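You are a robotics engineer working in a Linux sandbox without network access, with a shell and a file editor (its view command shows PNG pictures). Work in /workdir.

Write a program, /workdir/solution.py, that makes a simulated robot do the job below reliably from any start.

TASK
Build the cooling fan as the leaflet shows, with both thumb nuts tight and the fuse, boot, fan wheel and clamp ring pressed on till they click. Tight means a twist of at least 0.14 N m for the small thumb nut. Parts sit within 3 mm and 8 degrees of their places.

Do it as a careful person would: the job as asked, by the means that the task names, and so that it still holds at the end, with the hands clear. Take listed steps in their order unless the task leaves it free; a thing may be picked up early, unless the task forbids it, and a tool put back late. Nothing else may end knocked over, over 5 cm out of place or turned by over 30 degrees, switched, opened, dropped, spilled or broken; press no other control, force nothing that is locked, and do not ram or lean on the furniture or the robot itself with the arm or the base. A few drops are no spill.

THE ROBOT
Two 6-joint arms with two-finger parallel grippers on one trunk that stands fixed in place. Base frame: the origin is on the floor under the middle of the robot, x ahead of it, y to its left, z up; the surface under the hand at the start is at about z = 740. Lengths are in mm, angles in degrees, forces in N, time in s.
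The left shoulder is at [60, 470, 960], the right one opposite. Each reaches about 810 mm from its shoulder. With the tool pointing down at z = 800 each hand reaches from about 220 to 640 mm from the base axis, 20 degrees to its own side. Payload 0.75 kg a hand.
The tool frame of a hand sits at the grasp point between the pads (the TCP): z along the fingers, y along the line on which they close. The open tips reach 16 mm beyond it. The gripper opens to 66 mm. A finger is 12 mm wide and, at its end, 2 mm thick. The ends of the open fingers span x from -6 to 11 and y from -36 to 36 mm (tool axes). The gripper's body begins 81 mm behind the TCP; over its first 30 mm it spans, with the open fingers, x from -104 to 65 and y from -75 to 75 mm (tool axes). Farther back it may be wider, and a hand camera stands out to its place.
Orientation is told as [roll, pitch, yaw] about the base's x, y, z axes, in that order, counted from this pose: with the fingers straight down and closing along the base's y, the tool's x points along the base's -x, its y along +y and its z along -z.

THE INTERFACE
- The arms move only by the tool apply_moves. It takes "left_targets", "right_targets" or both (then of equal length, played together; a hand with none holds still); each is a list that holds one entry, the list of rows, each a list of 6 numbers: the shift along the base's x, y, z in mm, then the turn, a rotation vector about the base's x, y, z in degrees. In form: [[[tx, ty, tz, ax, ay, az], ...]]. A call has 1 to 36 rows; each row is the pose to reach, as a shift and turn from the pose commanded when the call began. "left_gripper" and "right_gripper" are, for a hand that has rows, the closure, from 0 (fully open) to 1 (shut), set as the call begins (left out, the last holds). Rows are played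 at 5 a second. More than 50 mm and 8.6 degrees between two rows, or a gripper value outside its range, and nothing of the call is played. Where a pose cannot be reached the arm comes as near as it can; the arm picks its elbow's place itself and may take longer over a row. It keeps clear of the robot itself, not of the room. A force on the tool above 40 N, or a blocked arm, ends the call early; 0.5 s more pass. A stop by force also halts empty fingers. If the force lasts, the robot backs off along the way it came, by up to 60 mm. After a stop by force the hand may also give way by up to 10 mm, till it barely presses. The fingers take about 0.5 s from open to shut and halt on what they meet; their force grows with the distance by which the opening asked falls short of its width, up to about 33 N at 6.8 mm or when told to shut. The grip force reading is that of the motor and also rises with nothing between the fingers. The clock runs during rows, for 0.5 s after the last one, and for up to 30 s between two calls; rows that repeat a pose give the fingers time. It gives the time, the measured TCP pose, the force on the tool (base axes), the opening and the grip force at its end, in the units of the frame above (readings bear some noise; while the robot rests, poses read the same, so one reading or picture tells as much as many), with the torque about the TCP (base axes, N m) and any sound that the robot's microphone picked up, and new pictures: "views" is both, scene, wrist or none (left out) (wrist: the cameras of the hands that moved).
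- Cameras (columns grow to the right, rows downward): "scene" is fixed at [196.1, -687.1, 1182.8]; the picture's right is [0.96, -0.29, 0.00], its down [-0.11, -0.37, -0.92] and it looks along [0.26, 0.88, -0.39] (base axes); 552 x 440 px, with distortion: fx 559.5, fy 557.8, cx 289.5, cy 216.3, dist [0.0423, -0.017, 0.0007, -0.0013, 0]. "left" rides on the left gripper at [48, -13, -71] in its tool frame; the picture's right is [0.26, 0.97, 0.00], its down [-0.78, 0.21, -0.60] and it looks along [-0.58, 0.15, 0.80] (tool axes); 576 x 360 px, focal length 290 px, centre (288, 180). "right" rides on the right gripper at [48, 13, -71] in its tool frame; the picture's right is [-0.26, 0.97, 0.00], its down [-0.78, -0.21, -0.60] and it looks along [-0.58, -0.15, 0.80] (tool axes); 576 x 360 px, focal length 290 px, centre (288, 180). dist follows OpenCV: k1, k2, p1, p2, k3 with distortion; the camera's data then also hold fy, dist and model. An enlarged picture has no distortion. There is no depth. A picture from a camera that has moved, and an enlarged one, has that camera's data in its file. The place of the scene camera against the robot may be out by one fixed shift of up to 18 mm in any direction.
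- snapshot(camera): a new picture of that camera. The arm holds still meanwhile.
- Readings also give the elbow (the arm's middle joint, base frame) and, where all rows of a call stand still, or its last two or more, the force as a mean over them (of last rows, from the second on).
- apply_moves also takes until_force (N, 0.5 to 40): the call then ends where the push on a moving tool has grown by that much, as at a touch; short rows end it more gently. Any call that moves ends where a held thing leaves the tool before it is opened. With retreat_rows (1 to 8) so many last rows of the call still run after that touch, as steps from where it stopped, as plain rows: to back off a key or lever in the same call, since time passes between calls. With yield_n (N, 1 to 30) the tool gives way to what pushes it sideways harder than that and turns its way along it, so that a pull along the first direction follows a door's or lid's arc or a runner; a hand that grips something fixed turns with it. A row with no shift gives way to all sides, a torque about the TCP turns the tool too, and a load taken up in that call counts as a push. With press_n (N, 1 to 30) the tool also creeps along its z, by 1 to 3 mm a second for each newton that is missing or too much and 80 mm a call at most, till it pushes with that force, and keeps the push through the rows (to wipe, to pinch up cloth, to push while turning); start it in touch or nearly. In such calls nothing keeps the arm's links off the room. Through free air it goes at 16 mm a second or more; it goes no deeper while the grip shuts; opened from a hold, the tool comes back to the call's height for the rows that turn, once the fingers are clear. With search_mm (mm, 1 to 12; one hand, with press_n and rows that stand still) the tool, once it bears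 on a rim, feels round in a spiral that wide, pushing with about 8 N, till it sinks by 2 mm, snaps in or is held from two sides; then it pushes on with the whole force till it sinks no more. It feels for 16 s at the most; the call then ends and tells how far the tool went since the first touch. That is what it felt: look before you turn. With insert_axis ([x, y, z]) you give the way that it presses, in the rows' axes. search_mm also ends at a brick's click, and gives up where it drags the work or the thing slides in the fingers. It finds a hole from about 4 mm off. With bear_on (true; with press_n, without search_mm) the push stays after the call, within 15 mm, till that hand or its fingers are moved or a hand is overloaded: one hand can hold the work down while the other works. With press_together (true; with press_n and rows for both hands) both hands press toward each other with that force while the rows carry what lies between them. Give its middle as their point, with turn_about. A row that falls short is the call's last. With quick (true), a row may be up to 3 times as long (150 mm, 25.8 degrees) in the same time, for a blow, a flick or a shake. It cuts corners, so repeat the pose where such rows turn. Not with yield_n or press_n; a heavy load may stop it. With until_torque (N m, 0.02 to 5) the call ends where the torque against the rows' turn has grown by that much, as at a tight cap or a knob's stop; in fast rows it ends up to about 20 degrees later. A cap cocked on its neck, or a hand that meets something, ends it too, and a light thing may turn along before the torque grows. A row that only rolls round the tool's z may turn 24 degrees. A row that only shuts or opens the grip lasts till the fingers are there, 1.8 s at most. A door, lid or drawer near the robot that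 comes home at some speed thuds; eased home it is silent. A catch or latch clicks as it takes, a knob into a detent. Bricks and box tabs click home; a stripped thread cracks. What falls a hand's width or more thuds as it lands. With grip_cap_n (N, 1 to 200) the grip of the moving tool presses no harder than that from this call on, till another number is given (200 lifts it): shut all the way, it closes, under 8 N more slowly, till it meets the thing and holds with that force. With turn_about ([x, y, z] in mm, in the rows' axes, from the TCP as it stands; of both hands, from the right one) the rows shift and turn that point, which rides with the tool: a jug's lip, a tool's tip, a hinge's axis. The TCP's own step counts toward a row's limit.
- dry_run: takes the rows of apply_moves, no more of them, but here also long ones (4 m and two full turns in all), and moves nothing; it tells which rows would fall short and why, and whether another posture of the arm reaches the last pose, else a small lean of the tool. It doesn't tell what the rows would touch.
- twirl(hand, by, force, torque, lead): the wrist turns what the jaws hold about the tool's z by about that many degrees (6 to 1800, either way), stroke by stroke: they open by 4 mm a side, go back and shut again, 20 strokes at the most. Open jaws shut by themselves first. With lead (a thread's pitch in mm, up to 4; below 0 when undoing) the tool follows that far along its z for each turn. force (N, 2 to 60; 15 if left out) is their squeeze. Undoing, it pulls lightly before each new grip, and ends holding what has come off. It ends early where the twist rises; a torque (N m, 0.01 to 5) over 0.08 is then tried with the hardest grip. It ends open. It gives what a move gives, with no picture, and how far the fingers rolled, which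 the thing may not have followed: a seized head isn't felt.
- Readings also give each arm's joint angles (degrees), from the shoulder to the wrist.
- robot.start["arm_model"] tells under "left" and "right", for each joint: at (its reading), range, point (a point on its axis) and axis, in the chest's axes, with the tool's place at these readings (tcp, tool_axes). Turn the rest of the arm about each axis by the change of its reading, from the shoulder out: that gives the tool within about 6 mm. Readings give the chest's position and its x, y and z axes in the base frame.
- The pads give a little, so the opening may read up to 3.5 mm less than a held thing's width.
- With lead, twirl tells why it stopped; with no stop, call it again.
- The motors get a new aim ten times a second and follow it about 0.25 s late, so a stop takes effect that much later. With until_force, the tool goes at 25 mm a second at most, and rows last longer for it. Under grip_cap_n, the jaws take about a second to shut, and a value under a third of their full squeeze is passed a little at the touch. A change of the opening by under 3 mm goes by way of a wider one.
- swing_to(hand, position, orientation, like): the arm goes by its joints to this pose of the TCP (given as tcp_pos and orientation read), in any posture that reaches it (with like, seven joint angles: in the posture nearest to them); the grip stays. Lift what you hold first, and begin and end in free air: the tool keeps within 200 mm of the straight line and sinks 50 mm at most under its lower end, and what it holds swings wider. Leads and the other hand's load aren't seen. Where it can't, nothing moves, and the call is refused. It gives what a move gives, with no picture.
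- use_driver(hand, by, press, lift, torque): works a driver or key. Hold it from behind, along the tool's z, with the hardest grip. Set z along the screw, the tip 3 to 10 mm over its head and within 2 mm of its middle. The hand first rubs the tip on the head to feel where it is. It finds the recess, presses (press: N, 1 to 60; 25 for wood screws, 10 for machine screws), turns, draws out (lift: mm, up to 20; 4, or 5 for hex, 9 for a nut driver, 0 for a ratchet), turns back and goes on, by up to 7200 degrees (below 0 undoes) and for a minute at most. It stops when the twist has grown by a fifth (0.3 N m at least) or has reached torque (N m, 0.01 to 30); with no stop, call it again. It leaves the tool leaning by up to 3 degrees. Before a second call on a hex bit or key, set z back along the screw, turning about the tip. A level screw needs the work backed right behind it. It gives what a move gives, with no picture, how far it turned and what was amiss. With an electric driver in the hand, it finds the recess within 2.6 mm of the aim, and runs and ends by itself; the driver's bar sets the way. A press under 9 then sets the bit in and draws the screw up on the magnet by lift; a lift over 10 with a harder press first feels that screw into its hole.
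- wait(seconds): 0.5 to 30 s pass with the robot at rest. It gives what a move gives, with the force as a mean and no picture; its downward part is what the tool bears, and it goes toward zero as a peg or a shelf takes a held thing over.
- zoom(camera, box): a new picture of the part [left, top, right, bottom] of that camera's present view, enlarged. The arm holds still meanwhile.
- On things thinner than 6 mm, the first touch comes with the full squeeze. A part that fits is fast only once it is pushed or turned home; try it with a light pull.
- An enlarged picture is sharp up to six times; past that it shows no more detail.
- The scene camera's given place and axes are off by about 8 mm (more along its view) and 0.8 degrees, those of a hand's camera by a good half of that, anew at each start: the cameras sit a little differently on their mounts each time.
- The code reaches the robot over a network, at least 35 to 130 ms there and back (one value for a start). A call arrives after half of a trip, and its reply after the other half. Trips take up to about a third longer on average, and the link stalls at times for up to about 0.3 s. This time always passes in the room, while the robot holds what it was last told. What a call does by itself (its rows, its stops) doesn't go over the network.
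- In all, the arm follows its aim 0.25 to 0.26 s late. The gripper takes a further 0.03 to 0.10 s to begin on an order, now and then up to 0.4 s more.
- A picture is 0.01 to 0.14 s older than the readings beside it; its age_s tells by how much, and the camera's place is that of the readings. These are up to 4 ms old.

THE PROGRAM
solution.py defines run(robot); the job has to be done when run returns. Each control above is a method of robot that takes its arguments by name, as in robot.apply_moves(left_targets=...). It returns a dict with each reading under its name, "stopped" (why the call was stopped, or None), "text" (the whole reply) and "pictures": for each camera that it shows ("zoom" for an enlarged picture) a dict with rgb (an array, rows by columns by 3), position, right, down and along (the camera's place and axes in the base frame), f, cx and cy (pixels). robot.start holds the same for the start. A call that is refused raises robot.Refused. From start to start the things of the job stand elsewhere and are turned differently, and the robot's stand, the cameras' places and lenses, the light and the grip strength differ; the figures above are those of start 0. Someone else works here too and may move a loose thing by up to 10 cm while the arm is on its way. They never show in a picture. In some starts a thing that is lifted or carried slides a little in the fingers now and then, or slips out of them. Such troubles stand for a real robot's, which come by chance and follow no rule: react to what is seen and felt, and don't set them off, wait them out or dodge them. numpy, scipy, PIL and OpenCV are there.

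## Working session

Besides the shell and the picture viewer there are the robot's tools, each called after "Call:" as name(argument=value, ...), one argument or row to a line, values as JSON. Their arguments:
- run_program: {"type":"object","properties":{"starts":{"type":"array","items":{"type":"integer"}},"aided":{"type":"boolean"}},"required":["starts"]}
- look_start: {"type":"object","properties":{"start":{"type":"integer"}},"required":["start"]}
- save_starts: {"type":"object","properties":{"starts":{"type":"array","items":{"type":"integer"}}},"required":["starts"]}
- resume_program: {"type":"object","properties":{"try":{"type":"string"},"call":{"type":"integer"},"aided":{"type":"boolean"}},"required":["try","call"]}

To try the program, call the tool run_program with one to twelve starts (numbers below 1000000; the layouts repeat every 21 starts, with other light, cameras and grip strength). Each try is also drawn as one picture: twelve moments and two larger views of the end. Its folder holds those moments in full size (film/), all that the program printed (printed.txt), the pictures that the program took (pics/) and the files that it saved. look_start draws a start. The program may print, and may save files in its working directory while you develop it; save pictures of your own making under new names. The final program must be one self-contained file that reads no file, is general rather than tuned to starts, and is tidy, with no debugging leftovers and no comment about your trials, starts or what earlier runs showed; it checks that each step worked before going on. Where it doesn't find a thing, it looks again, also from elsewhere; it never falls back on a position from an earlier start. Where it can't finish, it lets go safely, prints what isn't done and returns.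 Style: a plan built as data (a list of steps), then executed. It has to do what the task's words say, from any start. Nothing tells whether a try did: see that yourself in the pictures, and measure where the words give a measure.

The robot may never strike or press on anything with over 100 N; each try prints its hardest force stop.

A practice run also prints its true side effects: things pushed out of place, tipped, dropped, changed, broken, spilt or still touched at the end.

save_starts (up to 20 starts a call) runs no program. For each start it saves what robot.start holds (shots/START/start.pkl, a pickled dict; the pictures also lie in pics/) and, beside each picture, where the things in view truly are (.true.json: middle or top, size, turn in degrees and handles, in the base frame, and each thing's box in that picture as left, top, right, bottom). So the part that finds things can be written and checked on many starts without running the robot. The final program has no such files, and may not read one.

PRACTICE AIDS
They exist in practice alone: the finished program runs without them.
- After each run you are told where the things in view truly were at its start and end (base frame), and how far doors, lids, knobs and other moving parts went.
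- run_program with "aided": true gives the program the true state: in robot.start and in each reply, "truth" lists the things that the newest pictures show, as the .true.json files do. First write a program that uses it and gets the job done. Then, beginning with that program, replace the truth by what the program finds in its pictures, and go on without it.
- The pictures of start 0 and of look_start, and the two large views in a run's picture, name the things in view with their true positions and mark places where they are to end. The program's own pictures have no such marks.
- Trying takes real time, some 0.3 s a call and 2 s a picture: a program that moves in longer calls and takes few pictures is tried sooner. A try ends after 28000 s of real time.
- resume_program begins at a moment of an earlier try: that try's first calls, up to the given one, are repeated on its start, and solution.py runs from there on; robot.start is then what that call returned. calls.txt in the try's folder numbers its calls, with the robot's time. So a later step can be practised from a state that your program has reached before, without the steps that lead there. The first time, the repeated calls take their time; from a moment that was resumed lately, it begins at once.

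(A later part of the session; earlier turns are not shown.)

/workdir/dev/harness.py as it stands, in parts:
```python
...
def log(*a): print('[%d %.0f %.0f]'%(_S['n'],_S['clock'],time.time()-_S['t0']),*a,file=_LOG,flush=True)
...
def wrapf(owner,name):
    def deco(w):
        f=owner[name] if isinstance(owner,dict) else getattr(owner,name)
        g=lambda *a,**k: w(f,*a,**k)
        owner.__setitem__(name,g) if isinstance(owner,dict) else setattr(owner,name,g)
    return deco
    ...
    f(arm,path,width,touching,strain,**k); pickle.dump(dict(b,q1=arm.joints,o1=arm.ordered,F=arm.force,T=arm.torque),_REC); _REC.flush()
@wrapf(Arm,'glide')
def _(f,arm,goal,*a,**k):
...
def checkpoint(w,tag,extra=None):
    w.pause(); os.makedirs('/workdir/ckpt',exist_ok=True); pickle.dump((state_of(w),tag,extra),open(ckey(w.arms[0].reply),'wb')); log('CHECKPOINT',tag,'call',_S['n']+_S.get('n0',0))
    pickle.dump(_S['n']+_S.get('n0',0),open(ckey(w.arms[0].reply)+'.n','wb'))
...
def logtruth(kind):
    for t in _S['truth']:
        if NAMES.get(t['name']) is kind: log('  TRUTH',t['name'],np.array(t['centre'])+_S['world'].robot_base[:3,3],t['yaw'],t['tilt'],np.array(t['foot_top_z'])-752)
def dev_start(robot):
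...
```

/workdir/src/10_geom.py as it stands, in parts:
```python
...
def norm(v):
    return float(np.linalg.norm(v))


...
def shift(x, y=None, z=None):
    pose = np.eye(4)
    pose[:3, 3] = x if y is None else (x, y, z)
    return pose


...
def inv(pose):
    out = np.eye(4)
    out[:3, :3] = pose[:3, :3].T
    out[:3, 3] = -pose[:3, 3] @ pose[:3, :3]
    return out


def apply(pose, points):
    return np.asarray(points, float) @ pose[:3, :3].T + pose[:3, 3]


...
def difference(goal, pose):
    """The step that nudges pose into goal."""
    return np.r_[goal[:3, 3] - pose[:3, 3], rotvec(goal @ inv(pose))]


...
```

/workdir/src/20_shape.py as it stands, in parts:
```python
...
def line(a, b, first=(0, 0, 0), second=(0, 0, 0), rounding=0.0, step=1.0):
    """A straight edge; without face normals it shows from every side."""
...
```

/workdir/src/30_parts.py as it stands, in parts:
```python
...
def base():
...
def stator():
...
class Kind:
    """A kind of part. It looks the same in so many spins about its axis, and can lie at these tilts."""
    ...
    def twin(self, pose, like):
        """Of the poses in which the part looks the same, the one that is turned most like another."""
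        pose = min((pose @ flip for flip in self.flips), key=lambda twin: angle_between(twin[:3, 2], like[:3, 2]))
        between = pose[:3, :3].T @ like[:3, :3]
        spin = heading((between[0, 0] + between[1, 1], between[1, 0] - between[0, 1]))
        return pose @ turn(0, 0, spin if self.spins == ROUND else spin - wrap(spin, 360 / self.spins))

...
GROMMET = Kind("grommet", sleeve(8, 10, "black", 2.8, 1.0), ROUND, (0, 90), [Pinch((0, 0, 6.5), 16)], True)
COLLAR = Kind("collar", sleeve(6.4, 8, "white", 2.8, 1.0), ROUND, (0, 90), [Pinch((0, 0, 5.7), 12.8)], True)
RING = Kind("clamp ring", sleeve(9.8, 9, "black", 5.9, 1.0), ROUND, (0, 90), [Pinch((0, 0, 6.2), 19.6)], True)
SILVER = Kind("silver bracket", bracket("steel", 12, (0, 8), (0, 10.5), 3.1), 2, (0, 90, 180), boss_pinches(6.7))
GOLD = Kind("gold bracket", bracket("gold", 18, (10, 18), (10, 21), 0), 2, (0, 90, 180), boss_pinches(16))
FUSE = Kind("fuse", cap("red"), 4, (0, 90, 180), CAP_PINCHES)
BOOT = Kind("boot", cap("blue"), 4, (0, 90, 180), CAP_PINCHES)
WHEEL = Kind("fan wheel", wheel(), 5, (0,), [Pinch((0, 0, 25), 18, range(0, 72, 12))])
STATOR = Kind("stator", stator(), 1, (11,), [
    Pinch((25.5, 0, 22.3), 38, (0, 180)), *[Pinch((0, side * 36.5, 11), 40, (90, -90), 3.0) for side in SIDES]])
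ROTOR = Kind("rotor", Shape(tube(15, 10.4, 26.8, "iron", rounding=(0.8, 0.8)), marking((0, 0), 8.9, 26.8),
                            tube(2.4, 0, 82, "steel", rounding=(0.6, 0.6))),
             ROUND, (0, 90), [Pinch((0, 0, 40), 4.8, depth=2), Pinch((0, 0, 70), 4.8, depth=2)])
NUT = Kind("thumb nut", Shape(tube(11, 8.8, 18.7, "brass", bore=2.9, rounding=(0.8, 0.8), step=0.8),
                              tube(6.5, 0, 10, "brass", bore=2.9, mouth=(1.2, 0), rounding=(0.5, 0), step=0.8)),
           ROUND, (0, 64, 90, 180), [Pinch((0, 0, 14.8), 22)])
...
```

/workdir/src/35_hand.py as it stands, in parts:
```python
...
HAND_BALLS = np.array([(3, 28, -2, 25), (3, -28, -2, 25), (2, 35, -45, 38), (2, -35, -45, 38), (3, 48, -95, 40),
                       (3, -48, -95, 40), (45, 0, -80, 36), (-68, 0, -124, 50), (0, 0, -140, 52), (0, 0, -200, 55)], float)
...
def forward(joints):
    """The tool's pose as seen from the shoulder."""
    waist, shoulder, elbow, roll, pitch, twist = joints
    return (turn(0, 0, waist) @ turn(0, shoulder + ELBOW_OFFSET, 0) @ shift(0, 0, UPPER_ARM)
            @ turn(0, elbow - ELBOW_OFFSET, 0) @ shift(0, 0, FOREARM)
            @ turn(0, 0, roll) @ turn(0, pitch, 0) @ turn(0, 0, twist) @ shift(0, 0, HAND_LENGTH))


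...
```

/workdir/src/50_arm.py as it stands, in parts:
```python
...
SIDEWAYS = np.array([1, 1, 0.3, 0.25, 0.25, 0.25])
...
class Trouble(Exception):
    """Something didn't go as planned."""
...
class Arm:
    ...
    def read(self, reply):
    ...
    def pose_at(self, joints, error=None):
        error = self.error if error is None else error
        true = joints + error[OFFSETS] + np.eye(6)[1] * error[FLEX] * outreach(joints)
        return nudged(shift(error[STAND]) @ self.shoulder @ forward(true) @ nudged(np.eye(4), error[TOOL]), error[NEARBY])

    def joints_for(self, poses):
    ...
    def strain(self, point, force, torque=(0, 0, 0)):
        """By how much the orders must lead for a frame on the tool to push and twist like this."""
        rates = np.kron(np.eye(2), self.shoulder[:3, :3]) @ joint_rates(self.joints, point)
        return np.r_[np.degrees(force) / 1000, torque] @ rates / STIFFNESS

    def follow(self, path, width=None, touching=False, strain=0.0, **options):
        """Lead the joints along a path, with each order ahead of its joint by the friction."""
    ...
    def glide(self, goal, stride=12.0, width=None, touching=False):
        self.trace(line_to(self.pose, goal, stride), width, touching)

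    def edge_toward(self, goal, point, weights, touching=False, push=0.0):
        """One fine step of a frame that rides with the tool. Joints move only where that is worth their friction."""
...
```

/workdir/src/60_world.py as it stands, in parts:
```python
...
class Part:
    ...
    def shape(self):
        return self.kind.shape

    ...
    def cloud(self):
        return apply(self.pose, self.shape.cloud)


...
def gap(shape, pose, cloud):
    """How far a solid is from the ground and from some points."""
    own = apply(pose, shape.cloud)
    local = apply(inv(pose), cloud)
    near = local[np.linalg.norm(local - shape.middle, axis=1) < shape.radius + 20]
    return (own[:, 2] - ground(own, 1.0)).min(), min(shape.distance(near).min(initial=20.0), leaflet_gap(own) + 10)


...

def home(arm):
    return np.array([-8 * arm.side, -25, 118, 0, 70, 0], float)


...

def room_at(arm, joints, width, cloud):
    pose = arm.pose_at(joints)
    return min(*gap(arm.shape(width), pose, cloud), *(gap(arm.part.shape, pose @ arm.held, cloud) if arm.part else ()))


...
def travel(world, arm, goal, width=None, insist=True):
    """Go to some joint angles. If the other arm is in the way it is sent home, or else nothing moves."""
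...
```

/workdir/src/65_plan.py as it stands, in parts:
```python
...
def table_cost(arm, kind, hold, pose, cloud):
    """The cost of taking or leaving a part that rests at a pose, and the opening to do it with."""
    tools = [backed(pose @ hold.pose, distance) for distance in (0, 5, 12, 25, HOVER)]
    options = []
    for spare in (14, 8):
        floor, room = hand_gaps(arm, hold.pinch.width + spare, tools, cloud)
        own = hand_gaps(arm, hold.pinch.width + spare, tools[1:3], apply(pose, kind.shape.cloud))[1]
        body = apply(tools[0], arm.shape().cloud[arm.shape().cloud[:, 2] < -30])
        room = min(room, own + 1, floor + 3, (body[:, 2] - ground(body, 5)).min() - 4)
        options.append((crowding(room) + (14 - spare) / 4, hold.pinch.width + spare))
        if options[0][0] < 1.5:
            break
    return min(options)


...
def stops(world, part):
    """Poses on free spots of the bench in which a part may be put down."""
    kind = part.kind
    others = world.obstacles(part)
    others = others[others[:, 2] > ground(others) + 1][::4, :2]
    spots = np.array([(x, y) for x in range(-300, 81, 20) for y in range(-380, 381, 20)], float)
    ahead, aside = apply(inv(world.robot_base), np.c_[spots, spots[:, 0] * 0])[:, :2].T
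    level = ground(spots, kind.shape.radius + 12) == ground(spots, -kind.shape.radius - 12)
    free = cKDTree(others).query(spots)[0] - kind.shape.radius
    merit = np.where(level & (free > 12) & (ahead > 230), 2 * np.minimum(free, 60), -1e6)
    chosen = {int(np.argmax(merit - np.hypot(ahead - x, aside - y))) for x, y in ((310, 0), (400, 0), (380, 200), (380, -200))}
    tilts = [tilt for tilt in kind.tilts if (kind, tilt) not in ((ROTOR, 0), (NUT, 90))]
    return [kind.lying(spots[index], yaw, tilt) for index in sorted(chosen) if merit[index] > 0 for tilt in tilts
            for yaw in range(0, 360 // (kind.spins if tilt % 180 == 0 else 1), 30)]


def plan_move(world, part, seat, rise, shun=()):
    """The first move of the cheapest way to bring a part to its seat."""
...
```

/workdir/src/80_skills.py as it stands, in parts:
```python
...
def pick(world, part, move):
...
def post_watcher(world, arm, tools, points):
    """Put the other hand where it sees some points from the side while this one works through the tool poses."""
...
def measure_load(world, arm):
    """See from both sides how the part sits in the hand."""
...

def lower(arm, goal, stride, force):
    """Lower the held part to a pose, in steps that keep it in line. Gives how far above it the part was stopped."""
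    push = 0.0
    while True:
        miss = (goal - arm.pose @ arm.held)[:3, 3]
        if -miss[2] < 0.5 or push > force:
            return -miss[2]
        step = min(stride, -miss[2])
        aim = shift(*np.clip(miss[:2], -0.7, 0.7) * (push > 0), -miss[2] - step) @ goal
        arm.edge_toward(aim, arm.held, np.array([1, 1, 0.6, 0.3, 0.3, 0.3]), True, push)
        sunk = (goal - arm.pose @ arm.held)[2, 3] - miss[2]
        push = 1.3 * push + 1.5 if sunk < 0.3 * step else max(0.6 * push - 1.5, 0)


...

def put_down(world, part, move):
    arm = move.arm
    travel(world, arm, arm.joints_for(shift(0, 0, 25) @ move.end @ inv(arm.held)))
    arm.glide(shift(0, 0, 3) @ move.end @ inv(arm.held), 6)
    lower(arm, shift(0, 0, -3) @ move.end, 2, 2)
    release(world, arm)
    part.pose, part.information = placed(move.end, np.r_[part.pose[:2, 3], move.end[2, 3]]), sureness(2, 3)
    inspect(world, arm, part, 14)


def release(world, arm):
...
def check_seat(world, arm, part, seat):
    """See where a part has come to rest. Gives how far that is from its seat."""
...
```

```bash
cd /workdir
python - <<'EOF'
p='src/30_parts.py'; s=open(p).read()
s=s.replace('STATOR = Kind("stator", stator(), 1, (11,), [','STATOR = Kind("stator", stator(), 1, (-11,), [')
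open(p,'w').write(s)
p='src/60_world.py'; s=open(p).read()
s=s.replace('''def room_at(arm, joints, width, cloud):
    pose = arm.pose_at(joints)
    return min(*gap(arm.shape(width), pose, cloud), *(gap(arm.part.shape, pose @ arm.held, cloud) if arm.part else ()))
''','''def trunk_gap(arm, joints):
    """How far the hand is from the robot's own platform."""
    beyond = np.maximum(apply(arm.stand @ forward(joints), HAND_BALLS[:, :3]) - PLATFORM_EDGE, 0)
    return (np.hypot(beyond[:, 0], beyond[:, 2]) - HAND_BALLS[:, 3]).min()


def room_at(arm, joints, width, cloud):
    pose = arm.pose_at(joints)
    load = gap(arm.part.shape, pose @ arm.held, cloud) if arm.part else ()
    return min(*gap(arm.shape(width), pose, cloud), *load, trunk_gap(arm, joints) + 12)
''')
s=s.replace('''def home(arm):''','''PLATFORM_EDGE = np.array([180.0, 0.0, 820.0])


def home(arm):''')
open(p,'w').write(s)
p='src/65_plan.py'; s=open(p).read()
s=s.replace('''    options = []
    for spare in (14, 8):''','''    options, trunk = [], min(trunk_gap(arm, joints) for joints in arm.joints_for(tools)) / 3 + 4
    for spare in (14, 8):''')
s=s.replace("room = min(room, own + 1, floor + 3, (body","room = min(room, trunk, own + 1, floor + 3, (body")
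s=s.replace("(ahead > 230)","(ahead > 270)").replace("((310, 0), (400, 0), (380, 200), (380, -200))","((330, 0), (420, 0), (400, 200), (400, -200))")
open(p,'w').write(s)
p='src/80_skills.py'; s=open(p).read()
a=s.index('def lower('); b=s.index('def put_down(')
s=s[:a]+'''def wiggle(arm, push):
    """Shove the held part to and fro on its studs while bearing down on it."""
    forces = [(3 * x, 3 * y, -push) for x, y in ((1, 0), (-1, 0), (0, 1), (0, -1), (0, 0)) for _ in range(2)]
    arm.follow([arm.joints] * len(forces), touching=True, strain=np.array([arm.strain(arm.held, force) for force in forces]))


def lower(arm, goal, stride, force, threaded=False):
    """Lower the held part to a pose, in steps that keep it in line. Gives how far above it the part was stopped."""
    push = 0.0
    while True:
        miss = (goal - arm.pose @ arm.held)[:3, 3]
        if -miss[2] < 0.5 or push > force:
            return -miss[2]
        step = min(2.5 if push else stride, -miss[2])
        if threaded and push > 3:
            wiggle(arm, push)
        else:
            aim = shift(*np.clip(miss[:2], -0.7, 0.7) * (push > 3), -miss[2] - step) @ goal
            arm.edge_toward(aim, arm.held, np.array([1, 1, 0.6, 0.3, 0.3, 0.3]), True, max(push - 1, 0))
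        sunk = (goal - arm.pose @ arm.held)[2, 3] - miss[2]
        push = 1.3 * push + 1.5 if sunk < 0.3 * step else max(0.6 * push - 1.5, 0)


class Seating:
    """A held part on its way down to its seat."""

    def __init__(self, world, arm, seat):
        self.world, self.arm, self.part, self.on_base = world, arm, arm.part, inv(world.base) @ seat

    def above(self, height):
        return shift(0, 0, height) @ self.part.kind.twin(self.world.base @ self.on_base, self.arm.pose @ self.arm.held)

    @property
    def miss(self):
        return difference(self.arm.pose @ self.arm.held, self.above(0))

    def arrive(self, rise):
        world, arm = self.world, self.arm
        tools = [shift(0, 0, height) @ world.base @ self.on_base @ inv(arm.held) for height in (rise + 5, rise + 18, 0)]
        travel(world, arm, arm.joints_for(tools[1]))
        post_watcher(world, arm, tools, apply(tools[0] @ arm.held, self.part.shape.cloud[::8]))
        measure_load(world, arm)
        lower(arm, self.above(rise + 7), 5, 2)
        measure_load(world, arm)

    def line_up(self, gate, force, threaded):
        lower(self.arm, self.above(gate + 5), 9, force, threaded)
        lower(self.arm, self.above(gate + 2.5), 2.5, 2)
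        for _ in range(4):
            if norm(self.miss[:2]) < 0.6 or self.miss[2] < gate - 1:
                break
            self.arm.edge_toward(self.above(self.miss[2] - 0.5), self.arm.held, SIDEWAYS, threaded)

    def pass_gate(self, gate, force, threaded):
        """Ease the part past a height at which it may catch."""
        for _ in range(4):
            self.line_up(gate, force, threaded)
            if lower(self.arm, self.above(max(gate - 6, 0)), 2.5, force, threaded) < 2:
                return
            self.arm.glide(shift(0, 0, gate + 6 - self.miss[2]) @ self.arm.pose, 4)
            measure_load(self.world, self.arm)
        raise Trouble(f"the {self.part.kind.name} doesn't go on")


def seat_part(world, part, move, gates, force):
    seating = Seating(world, move.arm, move.end)
    seating.arrive(gates[0])
    for gate in gates:
        seating.pass_gate(gate, force, gate < gates[0])
    lower(move.arm, seating.above(1), 9.0, force, True)
    release(world, move.arm)
    part.fitted = True


'''+s[b:]
open(p,'w').write(s)
p='dev/harness.py'; s=open(p).read()
s=s.replace('''@wrapf(Arm,'glide')''','''@wrapf(G,'wiggle')
def _(f,arm,push):
    f(arm,push); log('    wiggle',(arm.pose@arm.held)[:3,3].round(1),'p%.0f F'%push,arm.force.round().astype(int),arm.width)
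@wrapf(Arm,'glide')''')
open(p,'w').write(s)
EOF
cat > dev/x1.py <<'EOF'

SEATS=[(GROMMET,(-12,32,18),(67,),14),(GROMMET,(-12,-32,18),(67,),14),(SILVER,(-12,0,28),(57,42),8),(STATOR,(-12,0,40),(45,30),6.5),(ROTOR,(-12,0,29.5),(17,),6.5),(COLLAR,(-12,0,56.4),(55,),8),(GOLD,(-12,0,56),(46,29,14),8),(NUT,(-12,32,74),(11,),4),(NUT,(-12,-32,74),(11,),4),(FUSE,(26,11,64),(7,),8),(BOOT,(26,-11,64),(7,),8),(WHEEL,(-12,0,95),(18,),8),(RING,(-12,0,125),(11,),8)]
def run(robot):
    w,first,extra=dev_start(robot)
    try:
      for i in range(first,8):
        k,at,gates,force=SEATS[i]; p=[p for p in w.parts if p.kind is k and not p.fitted][0]
        while True:
            m=plan_move(w,p,w.base@shift(at),gates[0]); pick(w,p,m); logtruth(k)
            if m.is_last: break
            put_down(w,p,m); logtruth(k); checkpoint(w,i)
        if k is NUT:
            s=Seating(w,m.arm,m.end); s.arrive(11); s.line_up(11,4,False); lower(m.arm,s.above(0),2.5,6.5); measure_load(w,m.arm); logtruth(k); checkpoint(w,i); return
        seat_part(w,p,m,gates,force)
        log('SEATED',check_seat(w,m.arm,p,w.base@shift(at))); logtruth(k)
        checkpoint(w,i+1)
    except Exception: log(traceback.format_exc()); print(traceback.format_exc()[-100:]); checkpoint(w,i)
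EOF
./build.sh dev/truth.py dev/harness.py dev/x1.py; timeout 500 python dev/fake.py 7; grep -E "PLAN|Trouble|Error" /tmp/fake/log.txt | cut -c1-150
```

```text
1768 solution.py
[31 32 2] PLAN grommet [-120.  182.    5.] left (0, 0, 6.5) az 0 lean 25 -> [-12.  32.  18.] az -45 lean 25 [-41.  57.  54.  -3.  45.   6.]
[79 66 4] PLAN grommet [-77. 131.   5.] left (0, 0, 6.5) az 29 lean 40 -> [-12. -32.  18.] az -45 lean 40 [-45.  59.  56.   0.  26.  -0.]
[128 105 7] PLAN silver bracket [ 43. 302.   2.] left (0, 0, 6.7) az -62 lean 35 -> [-12.   0.  28.] az -80 lean 35 [-36.  62.  44. -31.  51.  59.]
[179 143 11] PLAN stator [-163.   68.   10.] left (25.5, 0, 22.3) az -16 lean 4 -> [-207.  173.   -8.] az 150 lean 11 [-44.  33. 100.  -3.  58. -12.]
[206 168 13] PLAN stator [-220.  180.    6.] left (0, 36.5, 11) az 75 lean 36 -> [-12.   0.  40.] az -90 lean 35 [ -31.   59.   49.  -35.   58. -106.]
[257 211 16] PLAN rotor [ 44. 210.  41.] left (0, 0, 70) az -30 lean 30 -> [-12.   0.  30.] az -45 lean 30 [-43.  53.  48.  -1.  49.   3.]
[301 246 20] PLAN collar [-229.  -65.   -8.] left (0, 0, 5.7) az -45 lean 30 -> [-12.   0.  56.] az -30 lean 30 [-46.  56.  49.  11.  46. -21.]
[348 281 21] PLAN gold bracket [-126. -200.   10.] right (0, 0, 16) az 78 lean 40 -> [-12.   0.  56.] az 79 lean 40 [ 36.  59.  46.  36.  50. 119.]
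[403 328 24] PLAN thumb nut [ -55. -275.    9.] right (0, 0, 14.8) az -60 lean 45 -> [-12.  32.  74.] az 75 lean 45 [ 39.  59.  45.  37.  43. 124.]
```

Call:
run_program(
  starts=[0,7],
  aided=true,
)

```text
start 0: the program ran to its end; ended at 256 s after 239 calls; force stops 0; side effects: fan stator is still touched; picture: runs/022_start0/film.png
truly, at the start (base frame, mm): rubber grommet middle [341.0, 375.0, 745.0], turned -12.0 degrees; rubber grommet middle [273.0, 372.0, 745.0], turned -56.0 degrees; silver bearing bracket middle [404.0, 267.0, 758.0], turned -134.0 degrees; motor stator middle [570.0, 418.0, 765.0], turned -119.0 degrees; motor rotor middle [619.0, 202.0, 793.0], turned 175.0 degrees; nylon collar middle [487.0, 434.0, 744.0], turned 128.0 degrees; gold bearing bracket middle [406.0, 97.0, 762.0], turned 75.0 degrees; small thumb nut middle [326.0, -149.0, 749.0], turned -47.0 degrees; small thumb nut middle [587.0, -55.0, 761.0], turned -121.0 degrees; red thermal fuse middle [404.0, -228.0, 748.0], turned -15.0 degrees; blue terminal boot middle [613.0, 32.0, 760.0], turned 100.0 degrees; fan wheel middle [511.0, -193.0, 761.0], turned -176.0 degrees; clamp ring middle [300.0, -5.0, 744.0], turned 11.0 degrees; fan bracket middle [512.0, 110.0, 794.0], turned -90.0 degrees; fan job board middle [505.0, 110.0, 752.0], turned -90.0 degrees; fan leaflet middle [753.0, 138.0, 873.0], turned -90.0 degrees
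truly, at the end (base frame, mm): rubber grommet middle [485.0, 159.0, 775.0], turned -40.0 degrees; rubber grommet middle [500.0, 78.0, 775.0], turned 63.0 degrees; silver bearing bracket middle [501.0, 110.0, 784.0], turned 90.0 degrees; motor stator middle [518.0, 111.0, 832.0], turned -90.0 degrees; motor rotor middle [619.0, 202.0, 793.0], turned 175.0 degrees; gold bearing bracket middle [406.0, 97.0, 762.0], turned 75.0 degrees; small thumb nut middle [326.0, -149.0, 749.0], turned -47.0 degrees; small thumb nut middle [587.0, -55.0, 761.0], turned -121.0 degrees; red thermal fuse middle [404.0, -228.0, 748.0], turned -15.0 degrees; blue terminal boot middle [613.0, 32.0, 760.0], turned 100.0 degrees; fan wheel middle [511.0, -193.0, 761.0], turned -176.0 degrees; clamp ring middle [300.0, -5.0, 744.0], turned 11.0 degrees; fan bracket middle [513.0, 110.0, 794.0], turned -90.0 degrees; fan job board middle [505.0, 110.0, 752.0], turned -90.0 degrees; fan leaflet middle [753.0, 138.0, 873.0], turned -90.0 degrees
lf.reply['stopped'] or 'out of reach'}")
<run_path>.Stopped: the left arm was stopped: out of reach

start 7: the program ran to its end; ended at 272 s after 265 calls; force stops 0; side effects: fan stator is still touched; picture: runs/022_start7/film.png
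truly, at the start (base frame, mm): rubber grommet middle [442.0, 192.0, 757.0], turned 92.0 degrees; rubber grommet middle [485.0, 141.0, 757.0], turned 31.0 degrees; silver bearing bracket middle [605.0, 312.0, 754.0], turned 108.0 degrees; motor stator middle [399.0, 78.0, 762.0], turned 74.0 degrees; motor rotor middle [606.0, 220.0, 793.0], turned 97.0 degrees; nylon collar middle [333.0, -55.0, 744.0], turned -137.0 degrees; gold bearing bracket middle [436.0, -190.0, 762.0], turned 88.0 degrees; small thumb nut middle [507.0, -265.0, 761.0], turned 131.0 degrees; small thumb nut middle [477.0, -135.0, 761.0], turned -178.0 degrees; red thermal fuse middle [434.0, -267.0, 760.0], turned -176.0 degrees; blue terminal boot middle [579.0, -90.0, 760.0], turned -24.0 degrees; fan wheel middle [645.0, -252.0, 772.0], turned -126.0 degrees; clamp ring middle [320.0, 14.0, 744.0], turned 105.0 degrees; fan bracket middle [562.0, 10.0, 794.0], turned -90.0 degrees; fan job board middle [555.0, 10.0, 752.0], turned -90.0 degrees
truly, at the end (base frame, mm): rubber grommet middle [550.0, 42.0, 775.0], turned 44.0 degrees; rubber grommet middle [550.0, -22.0, 775.0], turned 72.0 degrees; silver bearing bracket middle [550.0, 11.0, 786.0], turned 91.0 degrees; motor stator middle [509.0, 29.0, 818.0], turned 72.0 degrees; motor rotor middle [606.0, 220.0, 793.0], turned 97.0 degrees; nylon collar middle [333.0, -55.0, 744.0], turned -137.0 degrees; gold bearing bracket middle [436.0, -190.0, 762.0], turned 88.0 degrees; small thumb nut middle [507.0, -265.0, 761.0], turned 131.0 degrees; small thumb nut middle [477.0, -135.0, 761.0], turned -178.0 degrees; red thermal fuse middle [434.0, -267.0, 760.0], turned -176.0 degrees; blue terminal boot middle [579.0, -90.0, 760.0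], turned -24.0 degrees; fan wheel middle [645.0, -252.0, 772.0], turned -126.0 degrees; clamp ring middle [320.0, 14.0, 744.0], turned 105.0 degrees; fan bracket middle [562.0, 10.0, 794.0], turned -90.0 degrees; fan job board middle [555.0, 10.0, 752.0], turned -90.0 degrees; fan leaflet middle [816.0, 94.0, 873.0], turned -89.0 degrees
pped: stopped in row 2 (left hand): the arm was blocked; the commanded pose is now the measured one
```

```bash
cd /workdir; for r in runs/022_*; do grep -E "PLAN|SEATED|CHECKP|BASE|TEXT|Trouble|Stopped|Error" $r/log.txt | cut -c1-150; done
```

```text
[31 39 27] CHECKPOINT 0 call 31
[31 39 27] PLAN grommet [-171.  265.   -7.] left (0, 0, 6.5) az -14 lean 0 -> [-12.  32.  18.] az -30 lean 0 [-36.  52.  59.  -1.  69.  -4.]
[82 95 79] SEATED [ 0.77 -5.1   8.44  2.35 -4.72 -2.73]
[83 97 80] CHECKPOINT 1 call 83
[83 97 80] PLAN grommet [-239.  262.   -7.] left (0, 0, 6.5) az 149 lean 15 -> [-12. -32.  18.] az -90 lean 15 [ -37.   52.   60.  -15.   58. -118.]
[139 152 124] SEATED [-0.44  0.04  0.67 -0.92 -1.15  0.61]
[140 153 125] CHECKPOINT 2 call 140
[140 153 125] PLAN silver bracket [-108.  157.    6.] left (0, 0, 6.7) az 46 lean 5 -> [-12.   0.  28.] az -90 lean 5 [-38.  53.  56.  -5.  68.  56.]
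[189 202 177] SEATED [ 0.1  -0.63 -2.33 -5.26 -0.99 -0.2 ]
[190 203 178] CHECKPOINT 3 call 190
[190 203 178] PLAN stator [ 58. 308.  13.] left (25.5, 0, 22.3) az -33 lean 0 -> [-12.   0.  40.] az 0 lean 15 [-41.  48.  60.  10.  60. -43.]
[238 255 227]    TEXT apply_moves ['left hand out of reach, approached as far as the arm can: row 3 (row 3: the arm would meet the other arm; short by
    raise Stopped(f"the {self.name} arm was stopped: {self.reply['stopped'] or 'out of reach'}")
<run_path>.Stopped: the left arm was stopped: out of reach
[239 256 228] CHECKPOINT 3 call 239
[31 38 25] CHECKPOINT 0 call 31
[31 38 26] PLAN grommet [-120.  182.    5.] left (0, 0, 6.5) az 0 lean 25 -> [-12.  32.  18.] az -45 lean 25 [-41.  56.  55.  -2.  43.   7.]
[93 91 74] SEATED [-0.48  0.13  0.27 -1.52 -1.57 -0.3 ]
[94 92 74] CHECKPOINT 1 call 94
[94 92 75] PLAN grommet [-77. 131.   5.] left (0, 0, 6.5) az -90 lean 35 -> [-12. -32.  18.] az -45 lean 35 [-46.  61.  49.   0.  35.   1.]
[148 142 114] SEATED [-0.1  -0.49  0.36 -0.85 -1.52 -3.3 ]
[149 144 114] CHECKPOINT 2 call 149
[149 144 115] PLAN silver bracket [ 43. 302.   2.] left (0, 0, 6.7) az -62 lean 35 -> [-12.   0.  28.] az -80 lean 35 [ -36.   60.   49.  -31.   48. -
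[209 201 181] SEATED [-0.06  0.3  -0.59  0.49  0.59  0.45]
[210 202 181] CHECKPOINT 3 call 210
[210 202 182] PLAN stator [-163.   68.   10.] left (25.5, 0, 22.3) az -16 lean 4 -> [-207.  173.   -8.] az 150 lean 11 [-44.  32. 100.  -3.  57. -11.]
[237 234 208] CHECKPOINT 3 call 237
[237 234 208] PLAN stator [-220.  182.    7.] left (0, 36.5, 11) az 78 lean 31 -> [-12.   0.  40.] az -90 lean 30 [ -33.   59.   46.  -29.   59. -111.
[259 267 239]   BASE MOVED [-1.26 -2.75  0.  ] tilt [0. 0.] yaw -0.8
[264 271 245]    TEXT apply_moves ['stops so far: 1', 'stopped in row 2 (left hand): the arm was blocked; the commanded pose is now the measured one']
    raise Stopped(f"the {self.name} arm was stopped: {self.reply['stopped'] or 'out of reach'}")
<run_path>.Stopped: the left arm was stopped: stopped in row 2 (left hand): the arm was blocked; the commanded pose is now the measured one
[265 272 247]    TEXT wait ['stops so far: 1']
[265 272 247] CHECKPOINT 3 call 265
```

```bash
cd /workdir; sed -n '/CHECKPOINT 0/,/CHECKPOINT 1/p' runs/022_start0/log.txt | cut -c1-150 | tail -48; sed -n '/CHECKPOINT 3/,/Traceback/p' runs/022_start0/log.txt | cut -c1-150 | tail -22
```

```text
[38 45 30]   bearings left None [0. 0. 0. 0. 0. 0.]
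[38 45 31]  refit o002 grommet sc 0.85 sh 1.00 gr 1.2 [-170.98  266.04  -11.39] tilt [-0.1 -0. ] yaw -12.1 moved [-0.03  0.24  0.18  0.01 -0.04 -0.18]
[39 47 31]     glide [-167.63  265.13   11.61] miss [ 1.86 -1.23 -0.17 -0.28 -0.33  0.17] F [ 1.2 -0.7  3.5]
[40 48 32]     edge [-171.2  267.4   -5.5] [ 0.5  0.2 -0.3] p0 F [-1  0  1] 30.1
[41 48 32]     edge [-171.6  265.5   -5.8] [-0.   0.2 -0.2] p0 F [1 1 2] 30.1
[42 49 33]     edge [-171.6  265.5   -5.8] [-0.   0.2 -0.2] p0 F [1 0 4] 30.1
[43 50 33]     edge [-171.   267.4   -5.9] [ 0.5  0.1 -0.1] p0 F [2 0 1] 30.1
[44 51 34]   grip 0.0 -> 17.0 33.0 moved [-0.2  -0.09 -0.1   0.   -0.   -0.  ]
[45 53 35]     glide [-167.8   266.29   39.01] miss [ 1.6  -1.16  2.15 -0.39 -0.5  -0.27] F [-0.3 -0.3 -5.1]
[48 54 37]   bearings left 0.65 [-0.01 -0.22 -0.35 -0.06  0.1  -0.03]
[48 54 37]  refit o003 grommet sc 0.58 sh 1.00 gr 3.7 [-166.99  265.24   24.47] tilt [-9.6  9.9] yaw -14.0 moved [ 1.55 -0.33  1.88 -9.65 -9.18  0.54]
[48 54 37]   TRUTH rubber grommet [-169.  265.   32.] -13.0 27 [24. 40.]
[48 54 37]   TRUTH rubber grommet [-239.  262.   -7.] -56.0 0 [-12.  -2.]
[50 64 44]   travel left [-39.  67.  15.   5. 110.  -4.] True
[51 66 46]   travel right [ 35.  44.  59.  40.  63. -72.] True
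[56 67 49]   bearings left 0.69 [ 1.9  -0.52  0.67  0.25 -0.07 -0.27]
[56 67 49]   bearings right 0.65 [ 3.21  1.45 -0.12 -0.29  0.4   0.47]
[56 67 49]  refit o004 grommet sc 0.50 sh 1.00 gr 2.5 [-31.14  44.27  66.62] tilt [ 5.7 -4.8] yaw -31.4 moved [-0.21 -0.3   0.88 -0.65  0.09 -1.31]
[59 69 52]   bearings left 0.79 [ 0.01 -0.06 -0.04 -0.02 -0.01  0.03]
[59 69 52]   bearings right 0.67 [ 0.07  0.06 -0.06  0.01 -0.01  0.04]
[59 69 52]  refit o005 grommet sc 0.53 sh 1.00 gr -0.1 [-31.9   43.69  68.82] tilt [ 5.8 -4.8] yaw -32.6 moved [-0.67 -0.61  2.34 -0.12  0.13 -1.25]
[60 71 53]     edge [-16.5  35.2  61.5] [ 2.4  1.5 -0.4] p0 F [-2  2  9] 14.7
[61 72 54]     edge [-16.8  35.5  50.4] [ 2.4  1.3 -0.4] p0 F [ 5 -4  4] 14.2
[62 72 56]     edge [-16.7  35.3  43.8] [ 2.4  1.1 -0.4] p0 F [-4  2  5] 14.2
[63 73 57]     edge [-15.9  35.3  39.4] [ 2.3  0.8 -0.5] p0 F [-1  0 10] 14.2
[64 74 57]     edge [-15.9  35.3  38. ] [ 2.3  0.8 -0.5] p0 F [-21  16  10] 14.2
[65 75 58]     edge [-16.2  35.3  28.5] [ 2.3  0.8 -0.6] p0 F [ 9 -7  1] 14.2
[66 76 60]     edge [-15.8  35.1  28. ] [ 2.1  0.6 -0.5] p0 F [-20  15   8] 14.2
[67 76 60]     edge [-15.9  35.2  25.7] [ 2.1  0.6 -0.5] p0 F [ 2 -2  7] 14.2
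[68 77 61]     edge [-15.9  35.   24.9] [ 2.1  0.5 -0.1] p0 F [-6  5  7] 14.2
[69 78 62]     edge [-15.9  35.   23.4] [ 1.8  0.2 -0.5] p0 F [ 5 -4  8] 14.2
[70 79 63]     edge [-15.8  34.9  23.4] [ 1.7  0.1 -0.5] p0 F [ 0 -1  9] 14.2
[71 80 64]     edge [-15.9  34.9  23.5] [ 1.5  0.  -0.6] p0 F [-12   8   3] 14.2
[72 83 67]     wiggle [-19.7  36.   23.6] p3 F [-8  5  3] 14.2
[73 85 69]     wiggle [-23.4  35.4  23.6] p6 F [  9 -10   7] 14.2
[74 88 72]     wiggle [-26.2  36.9  23.5] p9 F [-2  1 10] 14.2
[75 91 75]     wiggle [-26.9  37.9  23.5] p14 F [-1  0 18] 14.2
[77 92 76]   grip 21.2 -> 21.1 0.0 moved [2.71 4.25 1.21 0.05 0.08 0.61]
[78 94 77]     glide [-17.75  33.24  78.78] miss [-1.21  2.22  5.38 -0.07 -0.09 -0.08] F [-9.8  8.7  0.4]
[82 95 79]   bearings right 0.55 [-0.07  0.    0.04  0.01  0.03  0.13]
[82 95 79]   bearings left 0.68 [-0.91  0.14 -0.08  0.02 -0.32 -0.04]
[82 95 79]  refit o006 grommet sc 0.16 sh 0.60 gr -0.7 [-12.92  31.74  21.48] tilt [-1.6  1.1] yaw -34.4 moved [-0.92 -0.26  3.48 -1.13 -1.55  0.03]
[82 95 79]  refit o007 grommet sc 0.20 sh 0.60 gr 1.0 [-13.03  32.36  24.67] tilt [0.9 6. ] yaw -34.3 moved [-1.03  0.36  6.67 -6.05  0.91 -0.01]
[82 95 79]  refit o008 grommet sc 0.34 sh 0.66 gr 14.2 [-11.23  26.9   26.44] tilt [-4.8 -2.2] yaw -37.3 moved [ 0.77 -5.1   8.44  2.35 -4.72 -2.73]
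[82 95 79] SEATED [ 0.77 -5.1   8.44  2.35 -4.72 -2.73]
[82 95 79]   TRUTH rubber grommet [-27.  49.  23.] -40.0 0 [18. 28.]
[82 95 79]   TRUTH rubber grommet [-239.  262.   -7.] -56.0 0 [-12.  -2.]
[83 97 80] CHECKPOINT 1 call 83
[219 237 208]     edge [-13.   -0.4  90.7] [-0.1 -1.6  0.1] p0 F [-6  5 -4] 37.6
[220 238 209]     edge [-13.    0.1  89.4] [-0.  -1.5  0.1] p0 F [-8  8 -4] 37.6
[221 239 209]     edge [-12.9   0.1  89.1] [ 0.1 -1.5  0.2] p0 F [-7  6 -3] 37.6
[222 240 210]     edge [-11.6   0.2  87. ] [ 0.1 -1.8  0.1] p0 F [-3  2 -2] 37.6
[223 240 211]     edge [-11.5   0.5  85.4] [ 0.3 -1.6 -0.1] p0 F [-9  8  0] 37.6
[224 241 212]     edge [-10.6   0.1  84.3] [ 0.3 -1.5  0.1] p0 F [-9  8  0] 37.6
[225 242 213]     edge [-10.5   0.1  84.3] [ 0.3 -1.5  0.1] p0 F [-7  7  0] 37.6
[226 243 213]     edge [-10.1  -0.4  84.1] [ 0.1 -1.5  0.4] p0 F [-5  5  2] 37.6
[227 244 214]     edge [-9.8 -0.5 83.3] [-0.  -1.3  0.7] p2 F [ 2 -1  4] 37.6
[228 245 215]     edge [-9.9 -0.4 83.2] [ 0.  -1.1  0.7] p0 F [-6  6  0] 37.6
[229 246 216]     edge [-9.8 -0.5 83.1] [-0.2 -0.9  0.4] p1 F [1 0 3] 37.6
[230 246 217]     edge [-12.1   0.1  78.2] [ 0.2 -0.2 -0.6] p3 F [ 3 -2  1] 37.6
[231 247 218]     edge [-11.9  -0.   77. ] [ 0.2 -0.2 -0.5] p0 F [-4  3 -1] 37.6
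[232 248 219]     edge [-11.9   0.   76.6] [ 0.3 -0.2 -0.4] p0 F [-4  4 -1] 37.6
[233 249 219]     edge [-11.9   0.1  76.2] [ 0.3 -0.1 -0.3] p0 F [-4  4 -2] 37.6
[234 252 222]     wiggle [-12.3   0.2  69.4] p3 F [ 8 -7 -1] 37.6
[235 252 223]     edge [-11.9   0.1  68.3] [ 0.4 -0.   0.1] p0 F [ 1 -2  1] 37.6
[236 253 224]     edge [-11.9   0.1  68.3] [ 0.4 -0.   0.1] p0 F [ 1 -1  3] 37.6
[237 254 225]     edge [-11.7  -0.   67.9] [ 0.4 -0.1 -0. ] p0 F [ 2 -1  5] 37.6
[238 255 227]    TEXT apply_moves ['left hand out of reach, approached as far as the arm can: row 3 (row 3: the arm would meet the other arm; short by
[238 255 227] Traceback (most recent call last):
[239 256 228] CHECKPOINT 3 call 239
```

```bash
cd /workdir; sed -n '/call 237/,/Traceback/p' runs/022_start7/log.txt | cut -c1-150 | grep -v bearings | tail -26
```

```text
[237 234 208] CHECKPOINT 3 call 237
[237 234 208] PLAN stator [-220.  182.    7.] left (0, 36.5, 11) az 78 lean 31 -> [-12.   0.  40.] az -90 lean 30 [ -33.   59.   46.  -29.   59. -111.
[238 236 209]   travel left [-61.  44.  78.  21.  82.  56.] True
[241 237 210]  refit o025 stator sc 0.76 sh 0.62 gr -0.9 [-207.78  173.2    -6.69] tilt [ 9.5 -5.4] yaw 149.9 moved [-0.02 -1.17  0.33  0.12  0.05 -0.
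[242 239 211]     glide [-228.42  126.61   30.83] miss [-0.77 -0.35 -0.16 -0.17  0.15 -0.07] F [ 0.  -0.7  2. ]
[244 240 212]  refit o026 stator sc 0.76 sh 0.55 gr -1.1 [-208.15  172.75   -6.7 ] tilt [ 9.6 -5.4] yaw 149.9 moved [-0.38 -0.45 -0.01 -0.01  0.09  0.
[245 242 212]     glide [-227.96  130.03   16.9 ] miss [ 0.4  -0.29 -0.79  0.08 -0.14 -0.17] F [ 0.3 -0.3  1.9]
[246 242 213]     edge [-224.7  140.3    4.8] [ 0.1 -0.1 -0.2] p0 F [ 0 -1  1] 53.7
[247 244 213]   grip 0.0 -> 39.8 23.9 moved [ 0.   0.2 -0.4 -0.  -0.  -0.1]
[248 245 215]     glide [-227.96  131.35   45.7 ] miss [-0.67  0.64 -4.13  0.01  0.22  0.1 ] F [ 2.8 -5.9 -7.4]
[251 246 216]  refit o027 stator sc 0.46 sh 0.48 gr -5.7 [-208.74  174.77   20.9 ] tilt [ 10.6 -11.8] yaw 149.1 moved [ 0.41  0.95 -0.65  6.17  1.13 -
[251 246 216]   TRUTH motor stator [-224.  182.   23.] 64.0 22 [-15.  61.]
[254 264 230]   travel left [ -34.   67.   16.  -22.   84. -125.] True
[254 264 231]   travel right [ 53.  40.  64. -16.  53.  39.] False
[254 264 231]   travel right [ 55.  36.  77. -32.  37.  55.] False
[254 264 232]   travel right [ 61.  42.  56. -24.  65.  63.] False
[254 264 232]   travel right [ 56.  31.  74. -18.  52.  44.] False
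[259 267 239]   BASE MOVED [-1.26 -2.75  0.  ] tilt [0. 0.] yaw -0.8
[259 267 239]  refit o028 stator sc 0.24 sh 0.54 gr -3.5 [-83.91 -42.19  82.51] tilt [ 0.4 -9.4] yaw -10.3 moved [ 1.22  4.51 -3.91  9.09 -1.74  0.74]
[263 269 243]  refit o029 stator sc 0.26 sh 0.57 gr -4.7 [-83.68 -39.97  79.8 ] tilt [  0.2 -16.9] yaw -9.2 moved [ 0.51  2.2  -2.32  7.7  -0.44  0.75
[264 271 245]    TEXT apply_moves ['stops so far: 1', 'stopped in row 2 (left hand): the arm was blocked; the commanded pose is now the measured one']
[264 271 245] Traceback (most recent call last):
```

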